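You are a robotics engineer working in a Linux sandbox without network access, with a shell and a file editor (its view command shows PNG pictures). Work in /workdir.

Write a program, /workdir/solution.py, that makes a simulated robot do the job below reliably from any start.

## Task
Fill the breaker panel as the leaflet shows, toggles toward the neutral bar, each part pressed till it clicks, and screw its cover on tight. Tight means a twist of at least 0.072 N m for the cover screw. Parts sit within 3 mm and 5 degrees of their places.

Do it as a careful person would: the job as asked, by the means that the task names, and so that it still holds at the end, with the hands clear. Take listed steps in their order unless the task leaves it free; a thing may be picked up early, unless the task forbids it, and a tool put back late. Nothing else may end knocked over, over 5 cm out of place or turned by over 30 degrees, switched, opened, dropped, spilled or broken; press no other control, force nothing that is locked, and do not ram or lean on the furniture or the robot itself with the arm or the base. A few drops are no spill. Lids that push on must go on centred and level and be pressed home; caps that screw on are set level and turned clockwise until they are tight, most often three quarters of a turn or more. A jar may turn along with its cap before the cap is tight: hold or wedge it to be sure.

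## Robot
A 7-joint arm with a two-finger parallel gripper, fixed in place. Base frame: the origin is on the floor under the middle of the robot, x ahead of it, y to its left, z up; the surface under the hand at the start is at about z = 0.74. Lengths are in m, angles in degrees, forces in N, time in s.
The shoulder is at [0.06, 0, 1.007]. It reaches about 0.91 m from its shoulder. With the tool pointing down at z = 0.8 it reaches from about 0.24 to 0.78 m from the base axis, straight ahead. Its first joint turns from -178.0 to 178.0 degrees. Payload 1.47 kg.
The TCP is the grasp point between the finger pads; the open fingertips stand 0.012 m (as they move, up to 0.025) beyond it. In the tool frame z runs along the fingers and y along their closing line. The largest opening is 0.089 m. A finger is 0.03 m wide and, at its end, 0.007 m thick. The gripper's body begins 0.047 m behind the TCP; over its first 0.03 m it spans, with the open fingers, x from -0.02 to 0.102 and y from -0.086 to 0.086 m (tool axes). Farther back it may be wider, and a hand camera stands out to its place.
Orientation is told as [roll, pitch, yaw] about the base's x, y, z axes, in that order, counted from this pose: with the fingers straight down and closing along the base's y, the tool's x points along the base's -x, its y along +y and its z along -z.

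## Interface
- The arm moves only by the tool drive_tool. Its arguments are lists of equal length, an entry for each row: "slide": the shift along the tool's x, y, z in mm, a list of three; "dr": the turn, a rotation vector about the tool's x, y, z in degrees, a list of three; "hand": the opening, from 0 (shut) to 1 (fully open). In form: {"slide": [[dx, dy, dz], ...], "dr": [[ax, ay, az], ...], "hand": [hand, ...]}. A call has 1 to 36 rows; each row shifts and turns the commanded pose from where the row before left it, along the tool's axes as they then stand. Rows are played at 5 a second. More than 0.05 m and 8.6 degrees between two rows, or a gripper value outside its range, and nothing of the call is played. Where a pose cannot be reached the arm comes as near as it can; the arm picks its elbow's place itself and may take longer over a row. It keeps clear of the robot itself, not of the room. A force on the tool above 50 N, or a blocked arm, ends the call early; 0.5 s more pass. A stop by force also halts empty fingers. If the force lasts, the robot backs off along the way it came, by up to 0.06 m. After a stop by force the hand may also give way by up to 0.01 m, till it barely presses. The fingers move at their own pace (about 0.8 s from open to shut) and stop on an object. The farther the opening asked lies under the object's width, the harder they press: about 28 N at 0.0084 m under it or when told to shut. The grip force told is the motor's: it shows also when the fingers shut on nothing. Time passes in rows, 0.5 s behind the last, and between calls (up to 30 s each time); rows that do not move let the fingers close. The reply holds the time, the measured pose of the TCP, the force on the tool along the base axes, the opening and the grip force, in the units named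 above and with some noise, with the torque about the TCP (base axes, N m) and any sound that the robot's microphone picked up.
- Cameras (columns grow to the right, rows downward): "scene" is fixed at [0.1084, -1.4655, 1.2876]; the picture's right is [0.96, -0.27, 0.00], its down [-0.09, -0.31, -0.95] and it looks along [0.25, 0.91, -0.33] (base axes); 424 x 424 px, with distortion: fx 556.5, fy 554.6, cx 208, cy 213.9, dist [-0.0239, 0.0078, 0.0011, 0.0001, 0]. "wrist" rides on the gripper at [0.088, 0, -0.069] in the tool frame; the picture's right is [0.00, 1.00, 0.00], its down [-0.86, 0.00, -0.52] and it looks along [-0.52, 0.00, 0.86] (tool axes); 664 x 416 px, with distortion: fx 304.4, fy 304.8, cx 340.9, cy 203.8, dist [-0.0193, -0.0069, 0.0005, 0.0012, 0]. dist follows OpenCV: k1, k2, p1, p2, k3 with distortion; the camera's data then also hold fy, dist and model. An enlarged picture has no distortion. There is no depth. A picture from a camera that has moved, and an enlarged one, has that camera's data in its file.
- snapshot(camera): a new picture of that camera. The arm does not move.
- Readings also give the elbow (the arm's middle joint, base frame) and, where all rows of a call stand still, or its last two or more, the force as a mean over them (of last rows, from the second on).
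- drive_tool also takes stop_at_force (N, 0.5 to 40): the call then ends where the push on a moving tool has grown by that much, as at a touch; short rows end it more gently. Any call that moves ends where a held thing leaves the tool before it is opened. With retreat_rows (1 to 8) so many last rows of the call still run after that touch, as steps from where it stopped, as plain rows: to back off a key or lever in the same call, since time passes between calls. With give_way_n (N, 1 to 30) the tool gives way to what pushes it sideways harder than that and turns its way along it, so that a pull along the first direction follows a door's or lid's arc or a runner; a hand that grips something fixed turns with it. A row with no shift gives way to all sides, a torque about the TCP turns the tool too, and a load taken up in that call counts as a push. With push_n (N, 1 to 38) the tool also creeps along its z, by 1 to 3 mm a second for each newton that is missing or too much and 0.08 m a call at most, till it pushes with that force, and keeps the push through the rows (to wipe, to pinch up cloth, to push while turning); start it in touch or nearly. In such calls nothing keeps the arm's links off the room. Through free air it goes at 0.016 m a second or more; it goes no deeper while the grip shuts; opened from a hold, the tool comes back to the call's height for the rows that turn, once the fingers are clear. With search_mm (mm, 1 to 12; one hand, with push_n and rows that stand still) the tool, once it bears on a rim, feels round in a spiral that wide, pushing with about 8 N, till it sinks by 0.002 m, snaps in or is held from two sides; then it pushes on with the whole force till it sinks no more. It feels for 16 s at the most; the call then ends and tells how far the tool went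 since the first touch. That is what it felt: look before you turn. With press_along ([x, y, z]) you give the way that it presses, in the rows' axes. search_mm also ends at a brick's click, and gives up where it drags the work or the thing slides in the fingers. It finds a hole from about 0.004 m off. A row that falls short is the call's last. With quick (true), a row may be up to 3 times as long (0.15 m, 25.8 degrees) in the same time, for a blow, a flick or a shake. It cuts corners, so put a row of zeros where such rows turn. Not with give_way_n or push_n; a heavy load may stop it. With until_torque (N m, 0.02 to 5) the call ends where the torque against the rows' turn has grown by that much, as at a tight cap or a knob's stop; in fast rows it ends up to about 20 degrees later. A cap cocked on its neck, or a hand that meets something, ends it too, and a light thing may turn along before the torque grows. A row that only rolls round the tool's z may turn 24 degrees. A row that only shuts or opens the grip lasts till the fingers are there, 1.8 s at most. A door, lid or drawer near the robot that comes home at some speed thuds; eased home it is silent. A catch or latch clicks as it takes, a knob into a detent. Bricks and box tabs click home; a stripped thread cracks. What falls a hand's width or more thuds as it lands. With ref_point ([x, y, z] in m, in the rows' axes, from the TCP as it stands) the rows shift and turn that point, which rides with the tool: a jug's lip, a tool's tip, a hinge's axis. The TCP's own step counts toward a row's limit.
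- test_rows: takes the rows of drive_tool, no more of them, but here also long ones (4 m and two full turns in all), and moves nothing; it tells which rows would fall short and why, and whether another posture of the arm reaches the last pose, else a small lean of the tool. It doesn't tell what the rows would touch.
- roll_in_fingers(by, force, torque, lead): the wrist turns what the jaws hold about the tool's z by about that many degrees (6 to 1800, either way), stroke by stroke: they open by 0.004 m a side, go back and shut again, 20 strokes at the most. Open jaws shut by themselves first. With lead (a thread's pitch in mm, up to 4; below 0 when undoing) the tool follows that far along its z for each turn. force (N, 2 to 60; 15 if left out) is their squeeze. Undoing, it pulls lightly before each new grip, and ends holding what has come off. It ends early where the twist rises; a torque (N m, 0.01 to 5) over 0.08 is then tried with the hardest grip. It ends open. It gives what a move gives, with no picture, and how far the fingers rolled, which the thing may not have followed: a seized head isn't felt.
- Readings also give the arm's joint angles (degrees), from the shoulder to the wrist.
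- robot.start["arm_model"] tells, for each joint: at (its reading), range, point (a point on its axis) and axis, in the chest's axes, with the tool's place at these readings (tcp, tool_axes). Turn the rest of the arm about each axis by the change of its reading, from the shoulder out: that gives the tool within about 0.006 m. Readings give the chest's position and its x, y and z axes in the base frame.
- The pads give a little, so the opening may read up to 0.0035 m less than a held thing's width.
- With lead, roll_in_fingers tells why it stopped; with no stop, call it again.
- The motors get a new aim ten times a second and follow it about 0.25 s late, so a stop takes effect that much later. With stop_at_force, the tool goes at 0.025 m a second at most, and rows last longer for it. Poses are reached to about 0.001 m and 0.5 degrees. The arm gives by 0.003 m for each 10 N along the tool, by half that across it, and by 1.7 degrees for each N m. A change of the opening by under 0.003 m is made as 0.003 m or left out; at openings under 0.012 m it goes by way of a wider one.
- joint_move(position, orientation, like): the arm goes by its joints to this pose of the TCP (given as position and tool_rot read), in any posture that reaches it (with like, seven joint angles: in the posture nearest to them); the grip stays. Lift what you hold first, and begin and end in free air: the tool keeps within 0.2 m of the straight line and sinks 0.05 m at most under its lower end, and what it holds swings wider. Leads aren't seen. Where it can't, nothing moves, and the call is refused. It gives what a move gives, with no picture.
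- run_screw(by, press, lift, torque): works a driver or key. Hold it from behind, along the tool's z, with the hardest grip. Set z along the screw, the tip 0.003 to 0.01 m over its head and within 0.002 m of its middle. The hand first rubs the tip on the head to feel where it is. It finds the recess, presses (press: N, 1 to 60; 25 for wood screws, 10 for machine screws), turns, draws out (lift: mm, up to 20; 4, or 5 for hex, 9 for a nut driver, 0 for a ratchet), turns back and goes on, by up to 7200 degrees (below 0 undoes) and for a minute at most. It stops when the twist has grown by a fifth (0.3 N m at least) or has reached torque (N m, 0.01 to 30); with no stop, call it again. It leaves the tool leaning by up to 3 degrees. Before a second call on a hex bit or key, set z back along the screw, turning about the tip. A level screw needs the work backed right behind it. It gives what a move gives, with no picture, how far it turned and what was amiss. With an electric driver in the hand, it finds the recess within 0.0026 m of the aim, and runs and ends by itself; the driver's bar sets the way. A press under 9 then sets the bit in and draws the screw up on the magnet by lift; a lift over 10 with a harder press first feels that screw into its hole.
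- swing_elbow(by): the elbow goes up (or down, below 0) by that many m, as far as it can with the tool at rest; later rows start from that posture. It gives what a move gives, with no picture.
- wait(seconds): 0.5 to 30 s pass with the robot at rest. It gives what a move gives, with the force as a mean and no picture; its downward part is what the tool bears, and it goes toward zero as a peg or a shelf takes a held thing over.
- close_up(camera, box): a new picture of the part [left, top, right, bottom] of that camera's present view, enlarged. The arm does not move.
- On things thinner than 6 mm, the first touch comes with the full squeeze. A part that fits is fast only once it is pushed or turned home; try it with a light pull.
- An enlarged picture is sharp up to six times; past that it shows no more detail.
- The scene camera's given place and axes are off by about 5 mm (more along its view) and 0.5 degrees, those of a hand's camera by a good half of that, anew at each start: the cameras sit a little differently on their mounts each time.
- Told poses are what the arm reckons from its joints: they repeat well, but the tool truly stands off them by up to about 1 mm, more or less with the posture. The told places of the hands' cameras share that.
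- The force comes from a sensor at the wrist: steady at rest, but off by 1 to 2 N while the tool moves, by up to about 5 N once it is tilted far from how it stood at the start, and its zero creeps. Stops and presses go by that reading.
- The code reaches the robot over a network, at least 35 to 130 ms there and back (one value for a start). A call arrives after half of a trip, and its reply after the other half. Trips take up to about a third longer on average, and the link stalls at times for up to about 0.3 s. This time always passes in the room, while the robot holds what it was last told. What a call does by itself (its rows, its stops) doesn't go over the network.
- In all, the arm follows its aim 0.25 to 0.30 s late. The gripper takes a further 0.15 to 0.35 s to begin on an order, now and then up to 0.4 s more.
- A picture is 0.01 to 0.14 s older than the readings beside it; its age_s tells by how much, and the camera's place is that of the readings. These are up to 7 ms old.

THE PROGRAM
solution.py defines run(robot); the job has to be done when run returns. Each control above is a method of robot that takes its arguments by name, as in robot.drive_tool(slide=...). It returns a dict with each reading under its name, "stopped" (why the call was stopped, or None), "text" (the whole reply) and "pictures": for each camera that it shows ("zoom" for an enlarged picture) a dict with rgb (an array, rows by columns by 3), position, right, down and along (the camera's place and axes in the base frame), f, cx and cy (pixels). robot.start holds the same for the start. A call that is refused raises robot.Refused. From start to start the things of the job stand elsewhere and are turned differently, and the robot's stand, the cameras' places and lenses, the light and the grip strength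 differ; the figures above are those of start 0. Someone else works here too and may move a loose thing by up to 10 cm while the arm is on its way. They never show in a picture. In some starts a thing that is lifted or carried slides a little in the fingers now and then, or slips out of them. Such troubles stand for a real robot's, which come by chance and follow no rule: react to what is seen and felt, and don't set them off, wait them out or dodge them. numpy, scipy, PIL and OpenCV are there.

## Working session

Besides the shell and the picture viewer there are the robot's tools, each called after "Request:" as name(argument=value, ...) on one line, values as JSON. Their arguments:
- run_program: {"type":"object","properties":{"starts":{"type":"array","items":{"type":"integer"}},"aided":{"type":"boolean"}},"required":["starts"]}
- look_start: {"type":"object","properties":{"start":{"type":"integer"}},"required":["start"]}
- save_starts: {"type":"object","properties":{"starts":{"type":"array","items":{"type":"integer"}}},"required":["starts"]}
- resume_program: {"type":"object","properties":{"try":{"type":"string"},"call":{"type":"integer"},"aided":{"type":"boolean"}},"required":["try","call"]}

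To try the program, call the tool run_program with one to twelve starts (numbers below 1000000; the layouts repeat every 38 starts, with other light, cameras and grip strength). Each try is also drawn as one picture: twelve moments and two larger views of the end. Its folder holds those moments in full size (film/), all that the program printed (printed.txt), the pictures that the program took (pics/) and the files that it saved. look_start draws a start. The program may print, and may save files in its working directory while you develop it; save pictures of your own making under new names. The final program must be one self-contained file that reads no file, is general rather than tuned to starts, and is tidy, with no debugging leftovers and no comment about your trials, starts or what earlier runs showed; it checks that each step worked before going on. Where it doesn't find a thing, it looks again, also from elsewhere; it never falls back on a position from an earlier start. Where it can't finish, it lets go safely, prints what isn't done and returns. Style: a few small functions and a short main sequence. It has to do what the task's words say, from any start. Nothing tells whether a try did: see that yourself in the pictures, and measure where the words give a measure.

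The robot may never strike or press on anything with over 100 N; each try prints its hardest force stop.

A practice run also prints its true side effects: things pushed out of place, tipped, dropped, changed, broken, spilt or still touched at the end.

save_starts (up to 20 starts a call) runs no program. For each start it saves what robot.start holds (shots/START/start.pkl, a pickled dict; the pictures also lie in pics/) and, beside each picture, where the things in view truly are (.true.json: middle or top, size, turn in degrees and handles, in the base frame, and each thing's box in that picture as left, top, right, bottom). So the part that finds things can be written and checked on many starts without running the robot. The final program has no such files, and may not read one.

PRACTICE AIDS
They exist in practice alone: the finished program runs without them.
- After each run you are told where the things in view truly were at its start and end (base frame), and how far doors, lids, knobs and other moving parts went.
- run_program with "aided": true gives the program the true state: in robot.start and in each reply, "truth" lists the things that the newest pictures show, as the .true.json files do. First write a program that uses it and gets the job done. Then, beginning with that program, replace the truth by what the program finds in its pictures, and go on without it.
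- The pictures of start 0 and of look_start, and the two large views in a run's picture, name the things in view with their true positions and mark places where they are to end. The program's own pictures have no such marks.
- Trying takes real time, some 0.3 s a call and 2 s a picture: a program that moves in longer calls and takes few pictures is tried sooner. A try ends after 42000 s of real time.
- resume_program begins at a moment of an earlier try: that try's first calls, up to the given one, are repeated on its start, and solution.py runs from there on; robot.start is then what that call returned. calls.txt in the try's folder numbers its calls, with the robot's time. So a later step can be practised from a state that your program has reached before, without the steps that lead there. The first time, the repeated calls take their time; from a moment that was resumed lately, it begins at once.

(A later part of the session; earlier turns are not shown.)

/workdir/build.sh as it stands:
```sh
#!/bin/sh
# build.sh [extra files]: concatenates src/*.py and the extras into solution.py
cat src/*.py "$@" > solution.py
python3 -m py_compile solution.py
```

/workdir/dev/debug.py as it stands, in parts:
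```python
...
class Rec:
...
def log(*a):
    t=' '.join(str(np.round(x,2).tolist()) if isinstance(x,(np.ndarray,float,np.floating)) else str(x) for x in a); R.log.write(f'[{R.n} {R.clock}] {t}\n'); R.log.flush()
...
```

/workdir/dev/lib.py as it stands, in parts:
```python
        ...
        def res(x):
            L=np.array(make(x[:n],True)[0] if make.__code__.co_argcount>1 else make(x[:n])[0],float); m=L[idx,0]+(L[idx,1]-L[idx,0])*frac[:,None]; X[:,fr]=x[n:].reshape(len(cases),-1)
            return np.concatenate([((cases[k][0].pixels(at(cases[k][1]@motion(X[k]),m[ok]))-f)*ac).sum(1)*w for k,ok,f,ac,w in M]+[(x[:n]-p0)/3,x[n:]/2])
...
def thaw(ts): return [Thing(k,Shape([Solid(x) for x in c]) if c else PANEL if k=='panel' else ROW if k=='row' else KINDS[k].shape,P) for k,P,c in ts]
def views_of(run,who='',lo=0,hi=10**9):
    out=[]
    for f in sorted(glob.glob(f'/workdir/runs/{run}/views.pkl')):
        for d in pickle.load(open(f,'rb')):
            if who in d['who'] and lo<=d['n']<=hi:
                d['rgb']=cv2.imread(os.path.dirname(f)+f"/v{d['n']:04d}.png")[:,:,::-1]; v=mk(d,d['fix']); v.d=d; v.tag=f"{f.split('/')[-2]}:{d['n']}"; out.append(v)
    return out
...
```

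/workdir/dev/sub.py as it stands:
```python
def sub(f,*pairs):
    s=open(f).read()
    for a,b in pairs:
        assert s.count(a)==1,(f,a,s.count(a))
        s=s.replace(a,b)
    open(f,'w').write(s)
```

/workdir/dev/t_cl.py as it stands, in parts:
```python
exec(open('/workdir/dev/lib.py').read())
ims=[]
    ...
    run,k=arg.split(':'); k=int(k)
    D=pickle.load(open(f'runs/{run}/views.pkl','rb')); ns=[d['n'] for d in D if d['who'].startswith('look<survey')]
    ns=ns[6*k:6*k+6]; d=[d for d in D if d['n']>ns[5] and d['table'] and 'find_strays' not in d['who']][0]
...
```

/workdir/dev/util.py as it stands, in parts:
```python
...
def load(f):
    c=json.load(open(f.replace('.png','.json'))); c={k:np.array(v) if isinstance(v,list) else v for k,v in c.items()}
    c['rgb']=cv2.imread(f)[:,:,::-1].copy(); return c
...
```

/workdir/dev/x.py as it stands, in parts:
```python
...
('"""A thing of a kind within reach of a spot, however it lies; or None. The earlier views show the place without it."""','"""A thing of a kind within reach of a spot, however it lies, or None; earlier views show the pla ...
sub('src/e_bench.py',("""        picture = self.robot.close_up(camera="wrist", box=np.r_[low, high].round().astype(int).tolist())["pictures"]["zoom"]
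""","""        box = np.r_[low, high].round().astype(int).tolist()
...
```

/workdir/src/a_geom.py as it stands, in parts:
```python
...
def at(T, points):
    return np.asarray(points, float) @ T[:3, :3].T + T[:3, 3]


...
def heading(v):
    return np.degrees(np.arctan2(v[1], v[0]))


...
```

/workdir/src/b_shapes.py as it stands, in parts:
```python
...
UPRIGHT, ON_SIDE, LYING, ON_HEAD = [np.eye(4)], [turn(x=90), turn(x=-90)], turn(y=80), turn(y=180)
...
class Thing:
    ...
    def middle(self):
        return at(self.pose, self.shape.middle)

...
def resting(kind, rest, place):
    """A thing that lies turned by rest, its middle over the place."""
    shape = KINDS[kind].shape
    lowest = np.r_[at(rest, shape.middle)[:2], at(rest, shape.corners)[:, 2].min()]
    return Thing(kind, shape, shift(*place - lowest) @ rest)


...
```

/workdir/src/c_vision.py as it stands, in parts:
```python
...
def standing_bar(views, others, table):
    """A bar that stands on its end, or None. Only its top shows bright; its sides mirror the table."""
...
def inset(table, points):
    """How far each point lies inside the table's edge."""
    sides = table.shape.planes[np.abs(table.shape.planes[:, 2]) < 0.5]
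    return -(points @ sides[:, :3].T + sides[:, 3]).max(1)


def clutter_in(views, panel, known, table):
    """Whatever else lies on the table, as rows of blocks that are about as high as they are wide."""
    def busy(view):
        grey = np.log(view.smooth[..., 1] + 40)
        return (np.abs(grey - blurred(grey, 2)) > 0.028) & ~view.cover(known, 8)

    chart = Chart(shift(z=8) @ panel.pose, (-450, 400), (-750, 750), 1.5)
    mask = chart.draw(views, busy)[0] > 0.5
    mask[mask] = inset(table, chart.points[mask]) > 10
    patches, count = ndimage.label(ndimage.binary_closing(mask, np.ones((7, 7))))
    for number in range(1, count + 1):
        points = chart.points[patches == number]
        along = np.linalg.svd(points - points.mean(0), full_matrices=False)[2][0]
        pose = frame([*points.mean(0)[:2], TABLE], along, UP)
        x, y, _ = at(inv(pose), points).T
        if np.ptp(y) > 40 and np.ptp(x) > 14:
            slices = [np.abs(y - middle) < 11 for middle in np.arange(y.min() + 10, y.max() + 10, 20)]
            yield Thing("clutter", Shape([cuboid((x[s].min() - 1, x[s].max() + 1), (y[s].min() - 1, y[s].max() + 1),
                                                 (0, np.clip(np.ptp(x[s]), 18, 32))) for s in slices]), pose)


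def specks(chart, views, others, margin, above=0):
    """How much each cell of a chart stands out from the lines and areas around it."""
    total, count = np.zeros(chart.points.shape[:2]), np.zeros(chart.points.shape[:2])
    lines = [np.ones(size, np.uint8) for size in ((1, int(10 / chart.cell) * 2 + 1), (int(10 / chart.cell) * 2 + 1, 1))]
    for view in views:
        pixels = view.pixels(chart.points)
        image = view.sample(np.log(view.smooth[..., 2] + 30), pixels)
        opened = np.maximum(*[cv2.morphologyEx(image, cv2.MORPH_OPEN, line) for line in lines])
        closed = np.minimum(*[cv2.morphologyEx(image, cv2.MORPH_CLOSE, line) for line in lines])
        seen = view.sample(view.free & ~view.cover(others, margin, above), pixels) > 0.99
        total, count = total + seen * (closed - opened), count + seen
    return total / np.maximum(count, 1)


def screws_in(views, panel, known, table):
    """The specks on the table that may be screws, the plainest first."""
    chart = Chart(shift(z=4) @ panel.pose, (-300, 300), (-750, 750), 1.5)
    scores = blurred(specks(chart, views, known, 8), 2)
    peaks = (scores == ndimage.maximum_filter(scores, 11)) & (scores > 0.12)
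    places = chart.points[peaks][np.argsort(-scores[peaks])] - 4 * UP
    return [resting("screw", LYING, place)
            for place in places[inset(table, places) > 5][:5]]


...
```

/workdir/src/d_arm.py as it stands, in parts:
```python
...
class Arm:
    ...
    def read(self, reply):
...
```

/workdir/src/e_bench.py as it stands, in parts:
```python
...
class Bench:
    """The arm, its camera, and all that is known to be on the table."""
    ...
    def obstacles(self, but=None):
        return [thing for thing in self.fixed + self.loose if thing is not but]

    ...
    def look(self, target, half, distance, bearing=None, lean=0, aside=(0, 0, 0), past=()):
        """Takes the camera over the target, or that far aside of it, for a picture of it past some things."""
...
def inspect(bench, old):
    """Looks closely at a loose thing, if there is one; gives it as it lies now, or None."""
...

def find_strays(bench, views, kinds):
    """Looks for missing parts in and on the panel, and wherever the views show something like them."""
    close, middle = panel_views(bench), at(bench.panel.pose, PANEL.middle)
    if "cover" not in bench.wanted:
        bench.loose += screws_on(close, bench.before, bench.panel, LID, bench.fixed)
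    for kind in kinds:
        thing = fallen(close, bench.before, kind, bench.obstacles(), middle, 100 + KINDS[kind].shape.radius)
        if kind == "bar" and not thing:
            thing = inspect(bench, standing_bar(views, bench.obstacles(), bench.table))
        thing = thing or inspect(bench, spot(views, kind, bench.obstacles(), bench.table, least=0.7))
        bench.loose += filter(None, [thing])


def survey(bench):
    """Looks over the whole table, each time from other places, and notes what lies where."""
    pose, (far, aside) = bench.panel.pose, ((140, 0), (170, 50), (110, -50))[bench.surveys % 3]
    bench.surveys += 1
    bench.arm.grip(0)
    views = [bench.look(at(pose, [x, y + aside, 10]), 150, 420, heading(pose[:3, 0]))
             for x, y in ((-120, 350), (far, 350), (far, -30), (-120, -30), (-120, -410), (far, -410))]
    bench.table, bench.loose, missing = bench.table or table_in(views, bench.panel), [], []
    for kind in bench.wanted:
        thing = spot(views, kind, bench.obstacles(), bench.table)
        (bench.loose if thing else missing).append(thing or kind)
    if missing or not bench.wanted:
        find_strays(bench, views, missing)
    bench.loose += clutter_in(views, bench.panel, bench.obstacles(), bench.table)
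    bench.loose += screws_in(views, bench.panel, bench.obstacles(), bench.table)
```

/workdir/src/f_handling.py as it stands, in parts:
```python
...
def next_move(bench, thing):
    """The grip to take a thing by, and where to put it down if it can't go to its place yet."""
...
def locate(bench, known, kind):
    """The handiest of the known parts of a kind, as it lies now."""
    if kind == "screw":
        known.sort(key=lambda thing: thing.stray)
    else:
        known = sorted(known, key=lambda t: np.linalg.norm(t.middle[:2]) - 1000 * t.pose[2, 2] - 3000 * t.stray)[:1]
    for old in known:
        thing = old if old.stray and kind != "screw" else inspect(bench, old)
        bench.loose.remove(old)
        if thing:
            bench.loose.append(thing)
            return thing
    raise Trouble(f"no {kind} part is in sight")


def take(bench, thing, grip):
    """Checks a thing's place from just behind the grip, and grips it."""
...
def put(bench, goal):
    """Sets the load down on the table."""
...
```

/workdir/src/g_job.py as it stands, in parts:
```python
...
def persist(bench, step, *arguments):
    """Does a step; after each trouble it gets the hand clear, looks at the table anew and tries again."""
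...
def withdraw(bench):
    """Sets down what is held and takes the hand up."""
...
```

View /tmp/a.png

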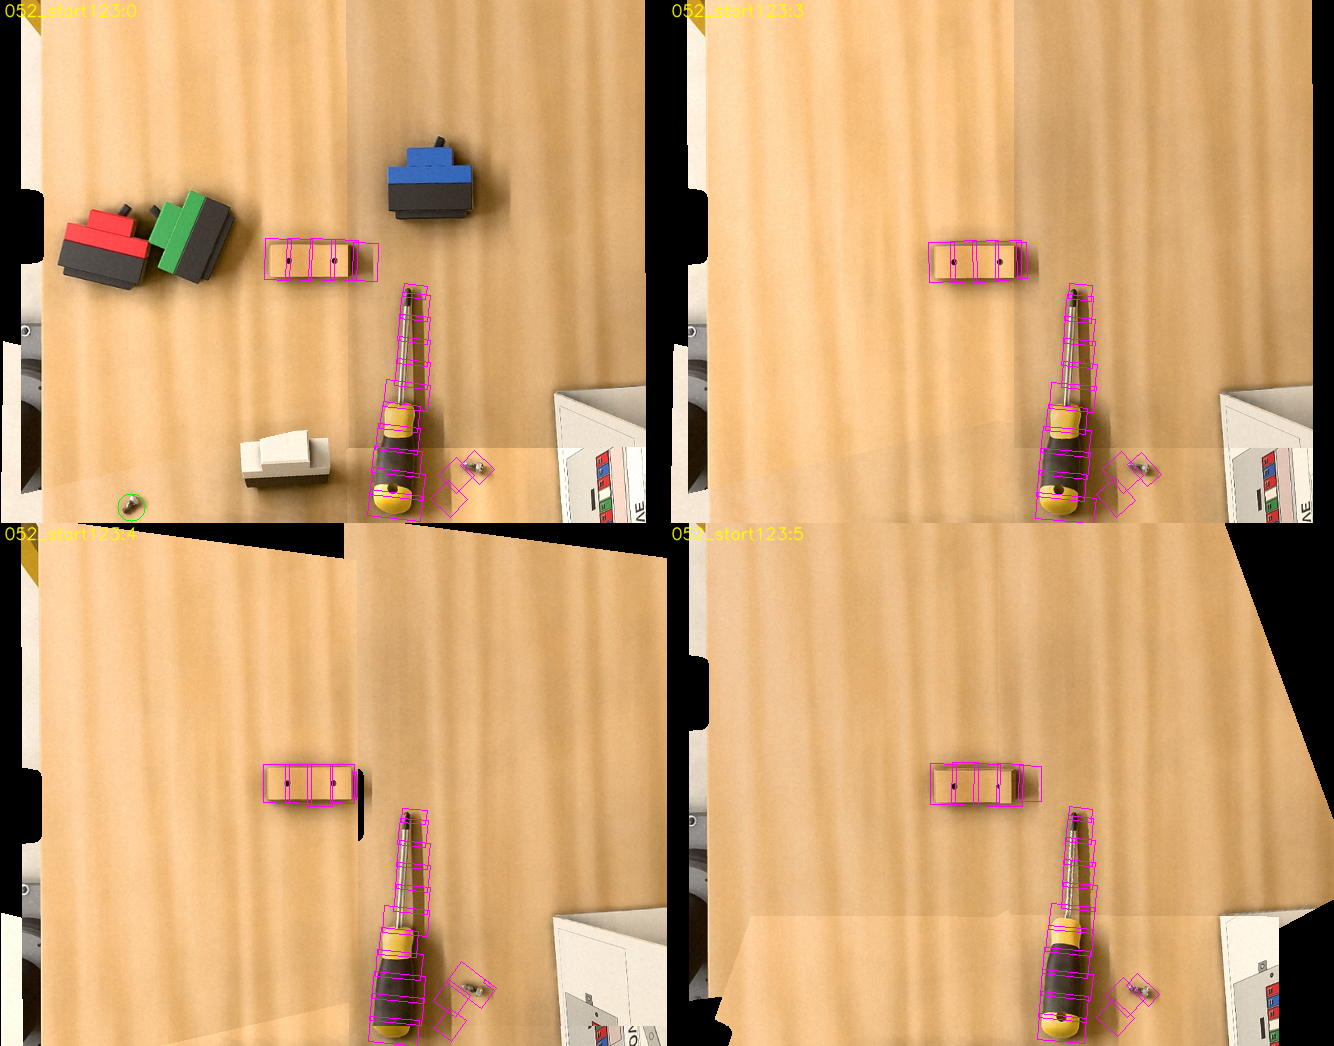

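```bash
cd /workdir && cat > dev/t_cl2.py <<'EOF'
exec(open('/workdir/dev/lib.py').read())
src=open('/workdir/src/c_vision.py').read(); src=src[src.index('def clutter_in'):src.index('def specks')].replace("        if np.ptp(y) > 40 and","        if np.ptp(y)>40: OUT.append((round(len(points)*2.25),round(np.ptp(y)),round(np.ptp(x))))\n        if np.ptp(y) > 40 and"); exec(src)
for run in sys.argv[1:]:
    run=run[5:]
    D=pickle.load(open(f'runs/{run}/views.pkl','rb')); N=[d['n'] for d in D if d['who'].startswith('look<survey')]; res=[]
    for k in sorted({0,len(N)//6-1}):
        ns=N[6*k:6*k+6]; d=[d for d in D if d['n']>ns[5] and d['table'] and 'find_strays' not in d['who']]
        if not d: continue
        d=d[0]; table=thaw(d['table'])[0]; known=[t for t in thaw(d['things']) if t.kind not in('clutter','screw')]; panel=known[1]
        views=views_of(run,'look<survey',ns[0],ns[5]); OUT=[]; list(clutter_in(views,panel,known,table)); res.append(sorted(OUT))
    print(run,*res,flush=True)
EOF
python3 dev/t_cl2.py runs/052* runs/049* > /tmp/o1 2>&1 & python3 dev/t_cl2.py runs/051* runs/048* > /tmp/o2 2>&1; wait; cat /tmp/o1 /tmp/o2
```

```text
052_start115 [(1188, 216, 8), (1800, 83, 34), (3656, 210, 48)] [(560, 219, 9), (1762, 81, 35), (4003, 209, 48)]
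052_start121 [(767, 166, 8), (898, 191, 6), (1915, 84, 34), (3690, 208, 46)] [(711, 162, 6), (1024, 207, 7), (2009, 84, 35), (3708, 208, 46)]
052_start123 [(369, 83, 3), (531, 56, 32), (1912, 100, 37), (5004, 209, 46)]
052_start130 [(513, 140, 9), (1712, 83, 33), (3760, 215, 45)] [(360, 81, 7), (1433, 82, 38), (4036, 212, 47)]
052_start133 [(86, 42, 3), (1834, 84, 34), (3582, 209, 47)]
052_start58 [(338, 130, 7), (1850, 83, 35), (3182, 215, 43)]
052_start59 [(241, 72, 7), (567, 117, 6), (1744, 83, 35), (3872, 208, 48)] [(1856, 83, 35), (3742, 208, 46)]
052_start60 [(630, 180, 5), (1699, 99, 34), (4311, 208, 40), (6088, 402, 65)] [(1703, 87, 36), (4226, 208, 42), (6743, 408, 72)]
052_start62 [(148, 47, 4), (518, 96, 7), (1876, 84, 35), (3170, 211, 44)] [(104, 50, 2), (385, 69, 8), (1444, 83, 35), (3429, 212, 46)]
052_start64 [(1238, 207, 12), (1987, 92, 36), (3944, 212, 48)]
049_start77 [(407, 164, 8), (1791, 85, 36), (3688, 210, 46)] [(844, 192, 10), (1926, 83, 34), (3820, 209, 47)]
049_start78 [(729, 171, 12), (1755, 83, 36), (4466, 210, 51)] [(821, 198, 14), (1508, 78, 36), (4921, 215, 47)]
049_start82 [(538, 123, 6), (1960, 83, 35), (2837, 209, 44)] [(259, 169, 2), (2052, 81, 35), (2887, 208, 43)]
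049_start83 [(1152, 205, 9), (1195, 211, 6), (1782, 83, 34), (3699, 207, 46)] [(297, 98, 5), (349, 93, 8), (1267, 229, 11), (2072, 84, 35), (3807, 211, 45)]
049_start85 [(398, 81, 11), (542, 86, 9), (2063, 83, 35), (4442, 210, 50)] [(421, 84, 9), (511, 77, 10), (1586, 85, 35), (4766, 209, 51)]
049_start86 [(583, 144, 13), (1863, 83, 35), (4018, 209, 47)] [(882, 205, 9), (1915, 84, 35), (3904, 208, 48)]
049_start87 [(520, 98, 6), (1991, 84, 35), (3899, 210, 44)] [(612, 96, 8), (1420, 84, 33), (3940, 206, 48)]
049_start89 [(772, 181, 8), (1926, 82, 37), (3607, 211, 45)] [(302, 67, 8), (713, 137, 12), (1775, 77, 35), (4241, 215, 43)]
049_start91 [(812, 166, 9), (1865, 86, 33), (3771, 209, 44)] [(731, 160, 8), (1498, 85, 38), (3514, 212, 47)]
049_start94 [(842, 177, 8), (2016, 86, 35), (3780, 209, 47)] [(369, 138, 9), (1420, 80, 37), (3744, 213, 45)]
051_start20 [(261, 59, 8), (1863, 83, 36), (3118, 213, 42)]
051_start21 [(1372, 234, 14), (2016, 84, 33), (4424, 211, 49)] [(1066, 218, 9), (1917, 84, 35), (4142, 210, 47)]
051_start22 [(405, 134, 5), (1696, 86, 33), (3915, 209, 40), (5227, 380, 59)] [(1408, 86, 34), (3715, 215, 39), (5708, 382, 61)]
051_start23 [(1042, 201, 6), (1719, 83, 35), (3494, 210, 46)] [(497, 191, 5), (1755, 81, 35), (3474, 208, 49)]
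051_start24 [(317, 72, 3), (324, 84, 5), (1476, 83, 34), (3447, 208, 39)] [(1953, 99, 36), (3776, 210, 39)]
051_start25 [(684, 164, 6), (1714, 98, 35), (4437, 209, 42)] [(1564, 80, 36), (4597, 209, 40)]
051_start26 [(886, 198, 10), (1987, 90, 35), (3827, 211, 46)]
051_start27 [(1148, 191, 13), (1600, 206, 27), (1602, 87, 52), (3843, 209, 51)] [(1213, 210, 9), (1602, 86, 56), (1611, 194, 27), (3834, 208, 51)]
051_start92 [(178, 48, 5), (875, 171, 6), (1827, 83, 35), (3292, 350, 48), (3791, 214, 45)] [(117, 45, 3), (580, 122, 8), (1789, 81, 33), (3114, 346, 39), (3710, 214, 45)]
051_start95 [(756, 209, 7), (1820, 83, 35), (3924, 209, 47)] [(938, 79, 37), (1010, 207, 8), (4432, 214, 47)]
048_start42 [(837, 70, 25), (839, 184, 6), (1836, 84, 35), (3791, 209, 47)] [(313, 153, 2), (2027, 84, 34), (3976, 207, 48)]
048_start45 [(403, 193, 6), (650, 156, 6), (1773, 84, 36), (3586, 209, 45)] [(562, 159, 6), (961, 190, 5), (1415, 86, 35), (3724, 209, 48)]
048_start47 [(241, 76, 12), (2128, 86, 33), (4437, 210, 51)]
048_start48 [(524, 149, 7), (1926, 83, 35), (4149, 207, 47)] [(781, 210, 10), (1474, 86, 36), (4455, 210, 48)]
048_start49 [(200, 94, 3), (1872, 84, 34), (3310, 209, 44)]
048_start53 [(436, 132, 7), (1958, 86, 35), (3573, 210, 45)] [(590, 134, 8), (1856, 83, 34), (3510, 208, 45)]
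048_start54 [(493, 168, 5), (1699, 81, 35), (3440, 213, 44)] [(475, 202, 5), (1793, 83, 35), (3472, 213, 45)]
048_start56 [(896, 70, 24), (990, 183, 12), (1868, 85, 35), (3868, 209, 48)] [(567, 122, 8), (2025, 83, 36), (4086, 210, 51)]
048_start57 [(234, 121, 3), (236, 51, 9), (500, 52, 27), (1940, 84, 34), (2504, 197, 44)] [(1863, 85, 36), (3517, 209, 45)]
048_start84 [(1019, 195, 8), (1829, 86, 35), (3679, 209, 48)] [(659, 191, 6), (1573, 86, 33), (4113, 212, 49)]
```

```bash
cd /workdir && cat > /tmp/p.py <<'EOF'
import sys; sys.path.insert(0,'dev')
from sub import sub
sub('src/c_vision.py',
('''        if np.ptp(y) > 40 and np.ptp(x) > 14:
''','''        if np.ptp(y) > 40 and np.ptp(x) > 14 and len(points) * chart.cell ** 2 > 650:
'''),
('''    return [resting("screw", LYING, place)
            for place in places[inset(table, places) > 5][:5]]
''','''    return [resting("screw", LYING, place) for place in places[inset(table, places) > 5][:8]]
'''))
sub('src/e_bench.py',
('''def survey(bench):
''','''def screws_by_clutter(bench, views):
    """The screws on the table, even those that lie so near other things that they pass for a part of them."""
    known, loose = bench.obstacles(), bench.loose
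    bench.loose = loose + list(clutter_in(views, bench.panel, known, bench.table))
    screws = [inspect(bench, speck) for speck in screws_in(views, bench.panel, known, bench.table)]
    bench.loose = loose
    return filter(None, screws)


def survey(bench):
'''),
('''    bench.loose += clutter_in(views, bench.panel, bench.obstacles(), bench.table)
''','''    if not bench.wanted and bench.setbacks > 3:
        bench.loose += screws_by_clutter(bench, views)
    bench.loose += clutter_in(views, bench.panel, bench.obstacles(), bench.table)
'''))
sub('src/f_handling.py',
('''        if thing:
            bench.loose.append(thing)
            return thing
''','''        if thing:
            doubles = [other for other in known if np.linalg.norm(other.middle - thing.middle) < 20]
            bench.loose = [other for other in bench.loose if other not in doubles] + [thing]
            return thing
'''))
EOF
python3 /tmp/p.py
cat > dev/m12.py <<'EOF'
def run(robot):
    global R; R=Rec(robot); b=Bench(R)
    try:
        persist(b,begin)
        pose=b.panel.pose
        views=[b.look(at(pose,[x,y,10]),150,420,heading(pose[:3,0])) for x,y in ((-120,350),(140,350),(140,-30),(-120,-30),(-120,-410),(140,-410))]
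        keep=b.loose; b.loose=[t for t in keep if t.kind not in('screw','clutter')]; b.setbacks=4
        log('specks',[t.middle[:2].round().tolist() for t in screws_in(views,b.panel,b.obstacles(),b.table)],'true',[t.middle[:2].round().tolist() for t in keep if t.kind=='screw'])
        log('verified',[t.middle[:2].round().tolist() for t in screws_by_clutter(b,views)])
        b.loose=keep; b.setbacks=0
        f=standing_bar(views,[t for t in b.obstacles() if t.kind not in('screw','clutter')],b.table); log('false standing',f and f.middle)
        f=inspect(b,f); log('false standing inspected',f and f.middle)
        def stand(b):
            t=locate(b,[t for t in b.loose if t.kind=='bar'],'bar')
            if abs(t.pose[2,1])>.9: return
            g,goal=next_move(b,t)
            if goal is None: return
            take(b,t,g); t=put(b,goal); log('stood',t.middle,heading(t.pose[:3,2]),t.pose[2,:3])
        persist(b,stand)
        def again(b):
            survey(b); t=[t for t in b.loose if t.kind=='bar']; log('found',*[(x.middle.round(1),round(heading(x.pose[:3,2])),x.pose[2,:3].round(1)) for x in t])
        persist(b,again); persist(b,fit_bar); withdraw(b)
    except Exception: log('CRASH',traceback.format_exc()); raise
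    log('END')
EOF
./build.sh dev/debug.py dev/m12.py
```

```text
(no output)
```

Request:
run_program(starts=[123,64,115,95,63,133])

```text
start 123: the program ran to its end; ended at 425 s after 184 calls; force stops 0; side effects: none; picture: runs/053_start123/film.png
truly, at the start (base frame, m): panel cover middle [0.453, 0.23, 0.75], turned -179.0 degrees; fifteen amp breaker middle [0.624, -0.488, 0.752], turned 89.0 degrees; twenty amp breaker middle [0.347, 0.041, 0.752], turned 47.0 degrees; thirty amp breaker middle [0.401, -0.44, 0.752], turned 23.0 degrees; blank filler middle [0.493, -0.224, 0.77], turned -93.0 degrees; twenty amp breaker middle [0.334, -0.432, 0.752], turned 103.0 degrees; fifteen amp breaker middle [0.33, -0.081, 0.752], turned 108.0 degrees; twenty amp breaker middle [0.671, -0.021, 0.752], turned -144.0 degrees; neutral bar middle [0.656, 0.196, 0.746], turned -163.0 degrees; cover screw middle [0.659, -0.231, 0.744], turned -164.0 degrees; cover screw middle [0.352, -0.196, 0.743], turned -169.0 degrees; cross screwdriver middle [0.596, -0.289, 0.755], turned -86.0 degrees
truly, at the end (base frame, m): panel cover middle [0.453, 0.23, 0.75], turned -179.0 degrees; fifteen amp breaker middle [0.624, -0.488, 0.752], turned 89.0 degrees; twenty amp breaker middle [0.347, 0.041, 0.752], turned 47.0 degrees; thirty amp breaker middle [0.401, -0.44, 0.752], turned 23.0 degrees; blank filler middle [0.493, -0.224, 0.77], turned -93.0 degrees; twenty amp breaker middle [0.334, -0.432, 0.752], turned 103.0 degrees; fifteen amp breaker middle [0.33, -0.081, 0.752], turned 108.0 degrees; twenty amp breaker middle [0.671, -0.021, 0.752], turned -144.0 degrees; neutral bar middle [0.457, -0.03, 0.768], turned -90.0 degrees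; cover screw middle [0.659, -0.231, 0.744], turned -164.0 degrees; cover screw middle [0.352, -0.196, 0.743], turned -169.0 degrees; cross screwdriver middle [0.596, -0.289, 0.755], turned -86.0 degrees; breaker panel leaflet middle [0.843, -0.093, 0.873], turned -94.0 degrees

start 64: the program ran to its end; ended at 497 s after 202 calls; force stops 0; side effects: none; picture: runs/053_start64/film.png
truly, at the start (base frame, m): panel cover middle [0.467, 0.36, 0.75], turned 113.0 degrees; fifteen amp breaker middle [0.433, -0.414, 0.752], turned 125.0 degrees; twenty amp breaker middle [0.527, -0.25, 0.752], turned 124.0 degrees; thirty amp breaker middle [0.318, -0.346, 0.752], turned 18.0 degrees; blank filler middle [0.426, -0.335, 0.752], turned -78.0 degrees; twenty amp breaker middle [0.31, -0.127, 0.752], turned 18.0 degrees; fifteen amp breaker middle [0.376, 0.059, 0.752], turned 149.0 degrees; twenty amp breaker middle [0.664, -0.137, 0.752], turned -41.0 degrees; neutral bar middle [0.644, 0.142, 0.746], turned 145.0 degrees; cover screw middle [0.373, -0.204, 0.743], turned 179.0 degrees; cover screw middle [0.348, -0.428, 0.743], turned 99.0 degrees
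truly, at the end (base frame, m): panel cover middle [0.467, 0.36, 0.75], turned 113.0 degrees; fifteen amp breaker middle [0.433, -0.414, 0.752], turned 125.0 degrees; twenty amp breaker middle [0.527, -0.25, 0.752], turned 124.0 degrees; thirty amp breaker middle [0.318, -0.346, 0.752], turned 18.0 degrees; blank filler middle [0.426, -0.335, 0.752], turned -78.0 degrees; twenty amp breaker middle [0.31, -0.127, 0.752], turned 18.0 degrees; fifteen amp breaker middle [0.376, 0.059, 0.752], turned 149.0 degrees; twenty amp breaker middle [0.664, -0.137, 0.752], turned -41.0 degrees; neutral bar middle [0.457, -0.03, 0.768], turned 90.0 degrees; cover screw middle [0.373, -0.204, 0.743], turned 179.0 degrees; cover screw middle [0.291, -0.422, 0.743], turned 87.0 degrees; breaker panel leaflet middle [0.847, -0.024, 0.873], turned -92.0 degrees; cross screwdriver middle [0.642, -0.348, 0.755], turned -96.0 degrees
Trouble: no bar part is in sight.

start 115: the program ran to its end; ended at 466 s after 204 calls; force stops 0; side effects: none; picture: runs/053_start115/film.png
truly, at the start (base frame, m): panel cover middle [0.2, 0.489, 0.75], turned -12.0 degrees; fifteen amp breaker middle [0.86, 0.024, 0.752], turned -24.0 degrees; twenty amp breaker middle [0.673, 0.122, 0.752], turned 129.0 degrees; thirty amp breaker middle [0.554, 0.055, 0.752], turned 17.0 degrees; blank filler middle [0.759, -0.076, 0.752], turned 90.0 degrees; twenty amp breaker middle [0.732, -0.13, 0.752], turned -110.0 degrees; fifteen amp breaker middle [0.422, 0.141, 0.752], turned 152.0 degrees; twenty amp breaker middle [0.742, 0.303, 0.752], turned 89.0 degrees; neutral bar middle [0.4, 0.666, 0.746], turned -92.0 degrees; cover screw middle [0.571, 0.145, 0.744], turned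 -149.0 degrees; cover screw middle [0.677, 0.087, 0.744], turned 24.0 degrees
truly, at the end (base frame, m): panel cover middle [0.2, 0.489, 0.75], turned -12.0 degrees; fifteen amp breaker middle [0.86, 0.024, 0.752], turned -24.0 degrees; twenty amp breaker middle [0.673, 0.122, 0.752], turned 129.0 degrees; thirty amp breaker middle [0.554, 0.055, 0.752], turned 17.0 degrees; blank filler middle [0.759, -0.076, 0.752], turned 90.0 degrees; twenty amp breaker middle [0.732, -0.13, 0.752], turned -110.0 degrees; fifteen amp breaker middle [0.422, 0.141, 0.752], turned 152.0 degrees; twenty amp breaker middle [0.742, 0.303, 0.752], turned 89.0 degrees; neutral bar middle [0.45, 0.266, 0.768], turned 135.0 degrees; cover screw middle [0.571, 0.145, 0.744], turned -149.0 degrees; cover screw middle [0.677, 0.087, 0.744], turned 24.0 degrees; cross screwdriver middle [0.756, 0.166, 0.755], turned -44.0 degrees; breaker panel leaflet middle [0.737, 0.54, 0.873], turned -45.0 degrees
Trouble: no bar part is in sight.

start 95: the program ran to its end; ended at 427 s after 188 calls; force stops 0; side effects: none; picture: runs/053_start95/film.png
truly, at the start (base frame, m): panel cover middle [0.436, 0.362, 0.75], turned -55.0 degrees; fifteen amp breaker middle [0.295, -0.089, 0.752], turned 14.0 degrees; twenty amp breaker middle [0.339, -0.379, 0.752], turned 97.0 degrees; thirty amp breaker middle [0.614, -0.117, 0.752], turned -6.0 degrees; blank filler middle [0.324, -0.252, 0.752], turned 165.0 degrees; twenty amp breaker middle [0.502, -0.293, 0.752], turned -143.0 degrees; fifteen amp breaker middle [0.441, -0.172, 0.752], turned 69.0 degrees; twenty amp breaker middle [0.291, 0.029, 0.752], turned 142.0 degrees; neutral bar middle [0.626, 0.286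, 0.746], turned 76.0 degrees; cover screw middle [0.416, -0.262, 0.744], turned -7.0 degrees; cover screw middle [0.436, -0.42, 0.744], turned -129.0 degrees
truly, at the end (base frame, m): panel cover middle [0.436, 0.362, 0.75], turned -55.0 degrees; fifteen amp breaker middle [0.295, -0.089, 0.752], turned 14.0 degrees; twenty amp breaker middle [0.339, -0.379, 0.752], turned 97.0 degrees; thirty amp breaker middle [0.614, -0.117, 0.752], turned -6.0 degrees; blank filler middle [0.324, -0.252, 0.752], turned 165.0 degrees; twenty amp breaker middle [0.502, -0.293, 0.752], turned -143.0 degrees; fifteen amp breaker middle [0.441, -0.172, 0.752], turned 69.0 degrees; twenty amp breaker middle [0.291, 0.029, 0.752], turned 142.0 degrees; neutral bar middle [0.407, 0.02, 0.768], turned 90.0 degrees; cover screw middle [0.416, -0.262, 0.744], turned -7.0 degrees; cover screw middle [0.436, -0.42, 0.744], turned -129.0 degrees; breaker panel leaflet middle [0.794, -0.06, 0.873], turned -89.0 degrees; cross screwdriver middle [0.625, -0.287, 0.755], turned -90.0 degrees

start 63: the program ran to its end; ended at 443 s after 193 calls; force stops 0; side effects: none; picture: runs/053_start63/film.png
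truly, at the start (base frame, m): panel cover middle [0.416, 0.224, 0.75], turned 13.0 degrees; fifteen amp breaker middle [0.668, -0.299, 0.752], turned -11.0 degrees; twenty amp breaker middle [0.669, -0.183, 0.752], turned -138.0 degrees; thirty amp breaker middle [0.366, -0.014, 0.776], turned -37.0 degrees; blank filler middle [0.485, -0.313, 0.752], turned 153.0 degrees; twenty amp breaker middle [0.414, -0.6, 0.752], turned -119.0 degrees; fifteen amp breaker middle [0.381, -0.439, 0.752], turned 34.0 degrees; twenty amp breaker middle [0.343, -0.256, 0.752], turned 65.0 degrees; neutral bar middle [0.66, 0.085, 0.746], turned -37.0 degrees; cover screw middle [0.678, -0.393, 0.744], turned -149.0 degrees; cover screw middle [0.659, -0.521, 0.744], turned 148.0 degrees
truly, at the end (base frame, m): panel cover middle [0.416, 0.224, 0.75], turned 13.0 degrees; fifteen amp breaker middle [0.668, -0.299, 0.752], turned -11.0 degrees; twenty amp breaker middle [0.669, -0.183, 0.752], turned -138.0 degrees; thirty amp breaker middle [0.366, -0.014, 0.776], turned -37.0 degrees; blank filler middle [0.485, -0.313, 0.752], turned 153.0 degrees; twenty amp breaker middle [0.414, -0.6, 0.752], turned -119.0 degrees; fifteen amp breaker middle [0.381, -0.439, 0.752], turned 34.0 degrees; twenty amp breaker middle [0.343, -0.256, 0.752], turned 65.0 degrees; neutral bar middle [0.457, -0.08, 0.768], turned -90.0 degrees; cover screw middle [0.678, -0.393, 0.744], turned -149.0 degrees; cover screw middle [0.659, -0.521, 0.744], turned 148.0 degrees; cross screwdriver middle [0.61, -0.37, 0.755], turned -90.0 degrees; breaker panel leaflet middle [0.842, -0.112, 0.873], turned -92.0 degrees

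start 133: the program ran to its end; ended at 796 s after 306 calls; force stops 0; side effects: none; picture: runs/053_start133/film.png
truly, at the start (base frame, m): panel cover middle [0.436, 0.362, 0.75], turned -55.0 degrees; fifteen amp breaker middle [0.295, -0.089, 0.752], turned 14.0 degrees; twenty amp breaker middle [0.339, -0.379, 0.752], turned 97.0 degrees; thirty amp breaker middle [0.614, -0.117, 0.752], turned -6.0 degrees; blank filler middle [0.324, -0.252, 0.752], turned 165.0 degrees; twenty amp breaker middle [0.502, -0.293, 0.752], turned -143.0 degrees; fifteen amp breaker middle [0.441, -0.172, 0.752], turned 69.0 degrees; twenty amp breaker middle [0.291, 0.029, 0.752], turned 142.0 degrees; neutral bar middle [0.626, 0.286, 0.746], turned 76.0 degrees; cover screw middle [0.416, -0.262, 0.744], turned -7.0 degrees; cover screw middle [0.436, -0.42, 0.744], turned -129.0 degrees
truly, at the end (base frame, m): panel cover middle [0.436, 0.362, 0.75], turned -55.0 degrees; fifteen amp breaker middle [0.295, -0.089, 0.752], turned 14.0 degrees; twenty amp breaker middle [0.339, -0.379, 0.752], turned 97.0 degrees; thirty amp breaker middle [0.614, -0.117, 0.752], turned -6.0 degrees; blank filler middle [0.324, -0.252, 0.752], turned 165.0 degrees; twenty amp breaker middle [0.502, -0.293, 0.752], turned -143.0 degrees; fifteen amp breaker middle [0.441, -0.172, 0.752], turned 69.0 degrees; twenty amp breaker middle [0.291, 0.029, 0.752], turned 142.0 degrees; neutral bar middle [0.407, 0.02, 0.768], turned -90.0 degrees; cover screw middle [0.416, -0.262, 0.744], turned -7.0 degrees; cover screw middle [0.436, -0.42, 0.744], turned -129.0 degrees; breaker panel leaflet middle [0.794, -0.06, 0.873], turned -89.0 degrees; cross screwdriver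 middle [0.625, -0.287, 0.755], turned -90.0 degrees
Trouble: the fingers missed the bar part.
Trouble: no bar part is in sight.
Trouble: no bar part is in sight.
Trouble: no bar part is in sight.
Trouble: no bar part is in sight.
```

```bash
cd /workdir && for s in 123 64 115 95 63 133; do echo "== $s"; grep -v '^  ' runs/053_start$s/log.txt | grep -v "\] fit \|glide\|calibrate\|survey \[\|press\|next_move" | cut -c1-230; done
```

```text
== 123
[43 85.5] specks [[604.0, -382.0], [356.0, -195.0], [496.0, -415.0], [590.0, -211.0], [590.0, -185.0], [533.0, -415.0], [673.0, -229.0], [559.0, -415.0]] true [[356.0, -195.0], [662.0, -230.0], [673.0, -227.0]]
[51 96.8] screw_near None
[57 109.0] screw_near [-178.5, -171.38, 5.0] 0.17 0.8399999737739563
[64 122.1] screw_near None
[70 134.0] screw_near None
[76 145.3] screw_near None
[84 157.9] screw_near None
[90 170.1] screw_near [130.76, -198.7, 5.0] 0.17 0.8899999856948853
[98 184.5] screw_near None
[98 184.5] verified [[353.0, -196.0], [660.0, -230.0]]
[98 184.5] false standing None
[98 184.5] false standing inspected None
[100 201.4] locate bar [656.1, 198.1, 746.0] up [1.0, 0.0, 0.0] 
[112 233.7] stood [670.0, 260.0, 790.0] 180.0 [0.0, 1.0, 0.0]
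[139 294.8] fallen bar None cpu 50.21
[145 333.7] found (array([670. , 259.9, 790. ]), -179, array([0., 1., 0.]))
[151 350.1] locate bar [670.0, 259.8, 790.0] up [0.0, 1.0, 0.0] 
[184 425.2] END
== 64
[43 87.1] specks [[632.0, -439.0], [376.0, -205.0], [347.0, -430.0], [494.0, -413.0], [653.0, -248.0], [536.0, -413.0], [652.0, -274.0], [646.0, -349.0]] true [[376.0, -205.0], [347.0, -430.0]]
[49 96.7] screw_near None
[55 108.6] screw_near [-157.58, -179.96, 5.0] 0.17 0.8399999737739563
[61 120.7] screw_near None
[67 134.2] screw_near None
[73 146.4] screw_near None
[81 161.2] screw_near None
[87 172.8] screw_near None
[95 187.6] screw_near None
[95 187.6] verified [[373.0, -204.0]]
[95 187.6] false standing None
[95 187.6] false standing inspected None
[97 210.2] locate bar [643.8, 144.0, 746.0] up [-1.0, 0.0, 0.0] 
[110 244.2] stood [610.0, 180.0, 790.0] -90.0 [0.0, 1.0, 0.0]
[123 260.9] found (array([265.1, 455.1, 749.5]), 0, array([-0.,  0., -1.]))
[131 293.1] fallen bar None cpu 25.43
[131 293.1] locate TROUBLE no bar part is in sight
[157 369.0] fallen bar None cpu 38.09
[169 425.2] locate bar [608.2, 180.6, 790.0] up [0.0, 1.0, 0.0] 
[202 496.9] END
== 115
[43 73.5] specks [[824.0, 101.0], [777.0, 50.0], [573.0, 147.0], [748.0, 21.0], [698.0, 217.0], [688.0, 236.0], [761.0, 167.0]] true [[573.0, 147.0]]
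[49 82.0] screw_near None
[55 93.4] screw_near None
[61 106.7] screw_near [-83.38, -167.96, 5.0] 0.17 0.7300000190734863
[69 121.5] screw_near None
[77 135.6] screw_near None
[83 145.3] screw_near None
[89 155.4] screw_near None
[89 155.4] verified [[572.0, 146.0]]
[89 155.4] false standing [791.49, 126.37, 790.0]
[95 171.5] false standing inspected None
[97 176.1] locate bar [398.6, 665.7, 746.0] up [-1.0, 0.0, 0.0] 
[111 214.5] stood [490.0, 540.0, 790.0] -60.0 [0.0, 1.0, 0.0]
[124 230.4] found (array([-26.8, 470.9, 749.5]), 45, array([-0.,  0., -1.]))
[132 265.6] fallen bar None cpu 27.34
[132 265.6] locate TROUBLE no bar part is in sight
[158 344.1] fallen bar None cpu 39.73
[170 400.8] locate bar [489.8, 539.2, 790.0] up [0.0, 1.0, 0.0] 
[204 465.9] END
== 95
[43 77.6] specks [[625.0, -379.0], [628.0, -186.0], [628.0, -211.0], [444.0, -364.0], [435.0, -420.0], [414.0, -265.0], [484.0, -364.0], [631.0, -288.0]] true [[437.0, -418.0], [415.0, -265.0]]
[49 86.6] screw_near None
[55 99.0] screw_near None
[63 113.0] screw_near None
[69 128.1] screw_near None
[75 141.4] screw_near [-44.83, -434.53, 5.0] 0.17 0.8199999928474426
[81 155.9] screw_near [-75.6, -280.71, 5.0] 0.17 0.9100000262260437
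[89 170.3] screw_near None
[95 181.9] screw_near None
[95 181.9] verified [[435.0, -420.0], [416.0, -262.0]]
[95 181.9] false standing [620.96, -341.07, 790.0]
[101 208.2] false standing inspected None
[103 210.8] locate bar [625.3, 284.9, 746.0] up [-1.0, 0.0, 0.0] 
[116 247.1] stood [610.0, 440.0, 790.0] -120.0 [0.0, 1.0, 0.0]
[142 301.8] fallen bar None cpu 41.59
[148 340.2] found (array([607.1, 440.6, 790. ]), -120, array([0., 1., 0.]))
[154 355.1] locate bar [607.4, 440.7, 790.0] up [0.0, 1.0, 0.0] 
[188 426.6] END
== 63
[43 85.8] specks [[610.0, -463.0], [682.0, -391.0], [496.0, -464.0], [536.0, -464.0], [608.0, -293.0], [614.0, -271.0], [660.0, -520.0], [604.0, -370.0]] true [[682.0, -391.0], [660.0, -520.0]]
[49 95.5] screw_near [75.06, -376.25, 5.0] 0.17 0.6000000238418579
[55 107.4] screw_near [149.45, -309.15, 5.0] 0.17 0.8700000047683716
[61 119.8] screw_near None
[69 135.7] screw_near None
[75 147.6] screw_near None
[81 158.9] screw_near None
[87 170.1] screw_near [130.21, -443.8, 5.0] 0.17 0.8600000143051147
[95 185.1] screw_near None
[95 185.1] verified [[610.0, -464.0], [678.0, -393.0], [659.0, -520.0]]
[95 185.1] false standing [606.01, -420.59, 790.0]
[101 208.5] false standing inspected None
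[103 213.3] locate bar [659.0, 81.6, 746.0] up [1.0, 0.0, 0.0] 
[115 242.9] stood [650.0, 220.0, 790.0] 180.0 [0.0, 1.0, 0.0]
[141 300.9] fallen bar None cpu 49.51
[147 340.1] found (array([650.3, 220.9, 790. ]), -179, array([0., 1., 0.]))
[153 356.0] locate bar [650.7, 221.5, 790.0] up [0.0, 1.0, 0.0] 
[189 443.4] END
== 133
[43 83.1] specks [[624.0, -380.0], [485.0, -366.0], [627.0, -187.0], [443.0, -365.0], [627.0, -212.0], [436.0, -417.0], [414.0, -266.0], [630.0, -289.0]] true [[433.0, -422.0], [414.0, -264.0]]
[49 92.6] screw_near None
[55 104.6] screw_near None
[61 116.7] screw_near None
[67 130.8] screw_near None
[75 145.8] screw_near None
[81 158.8] screw_near [-44.31, -434.31, 5.0] 0.17 0.7900000214576721
[87 170.3] screw_near [-75.17, -279.93, 5.0] 0.17 0.800000011920929
[93 182.4] screw_near None
[93 182.4] verified [[436.0, -421.0], [416.0, -262.0]]
[93 182.4] false standing [622.62, -346.49, 790.0]
[99 204.2] false standing inspected None
[101 206.8] locate bar [627.3, 284.3, 746.0] up [1.0, 0.0, 0.0] 
[113 240.6] stood [590.0, 220.0, 790.0] 180.0 [0.0, 1.0, 0.0]
[127 259.8] found (array([210.3, -75. , 746. ]), 179, array([1., 0., 0.]))
[140 301.1] fallen bar [219.0, -119.0, 758.0] [0.5, 0.0, -0.9] 0.2800000011920929 cpu 27.97
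[140 301.1] locate bar [219.1, -118.8, 758.2] up [0.5, 0.0, -0.9] stray
[145 339.6] take TROUBLE the fingers missed the bar part
[168 398.8] fallen bar None cpu 21.59
[168 398.8] locate TROUBLE no bar part is in sight
[189 470.7] fallen bar None cpu 19.09
[189 470.7] locate TROUBLE no bar part is in sight
[210 534.7] fallen bar None cpu 19.98
[210 534.7] locate TROUBLE no bar part is in sight
[231 603.0] fallen bar None cpu 20.74
[231 603.0] locate TROUBLE no bar part is in sight
[257 672.0] fallen bar None cpu 30.41
[269 725.3] locate bar [590.6, 219.3, 790.0] up [0.0, 1.0, 0.0] 
[302 796.3] END
```

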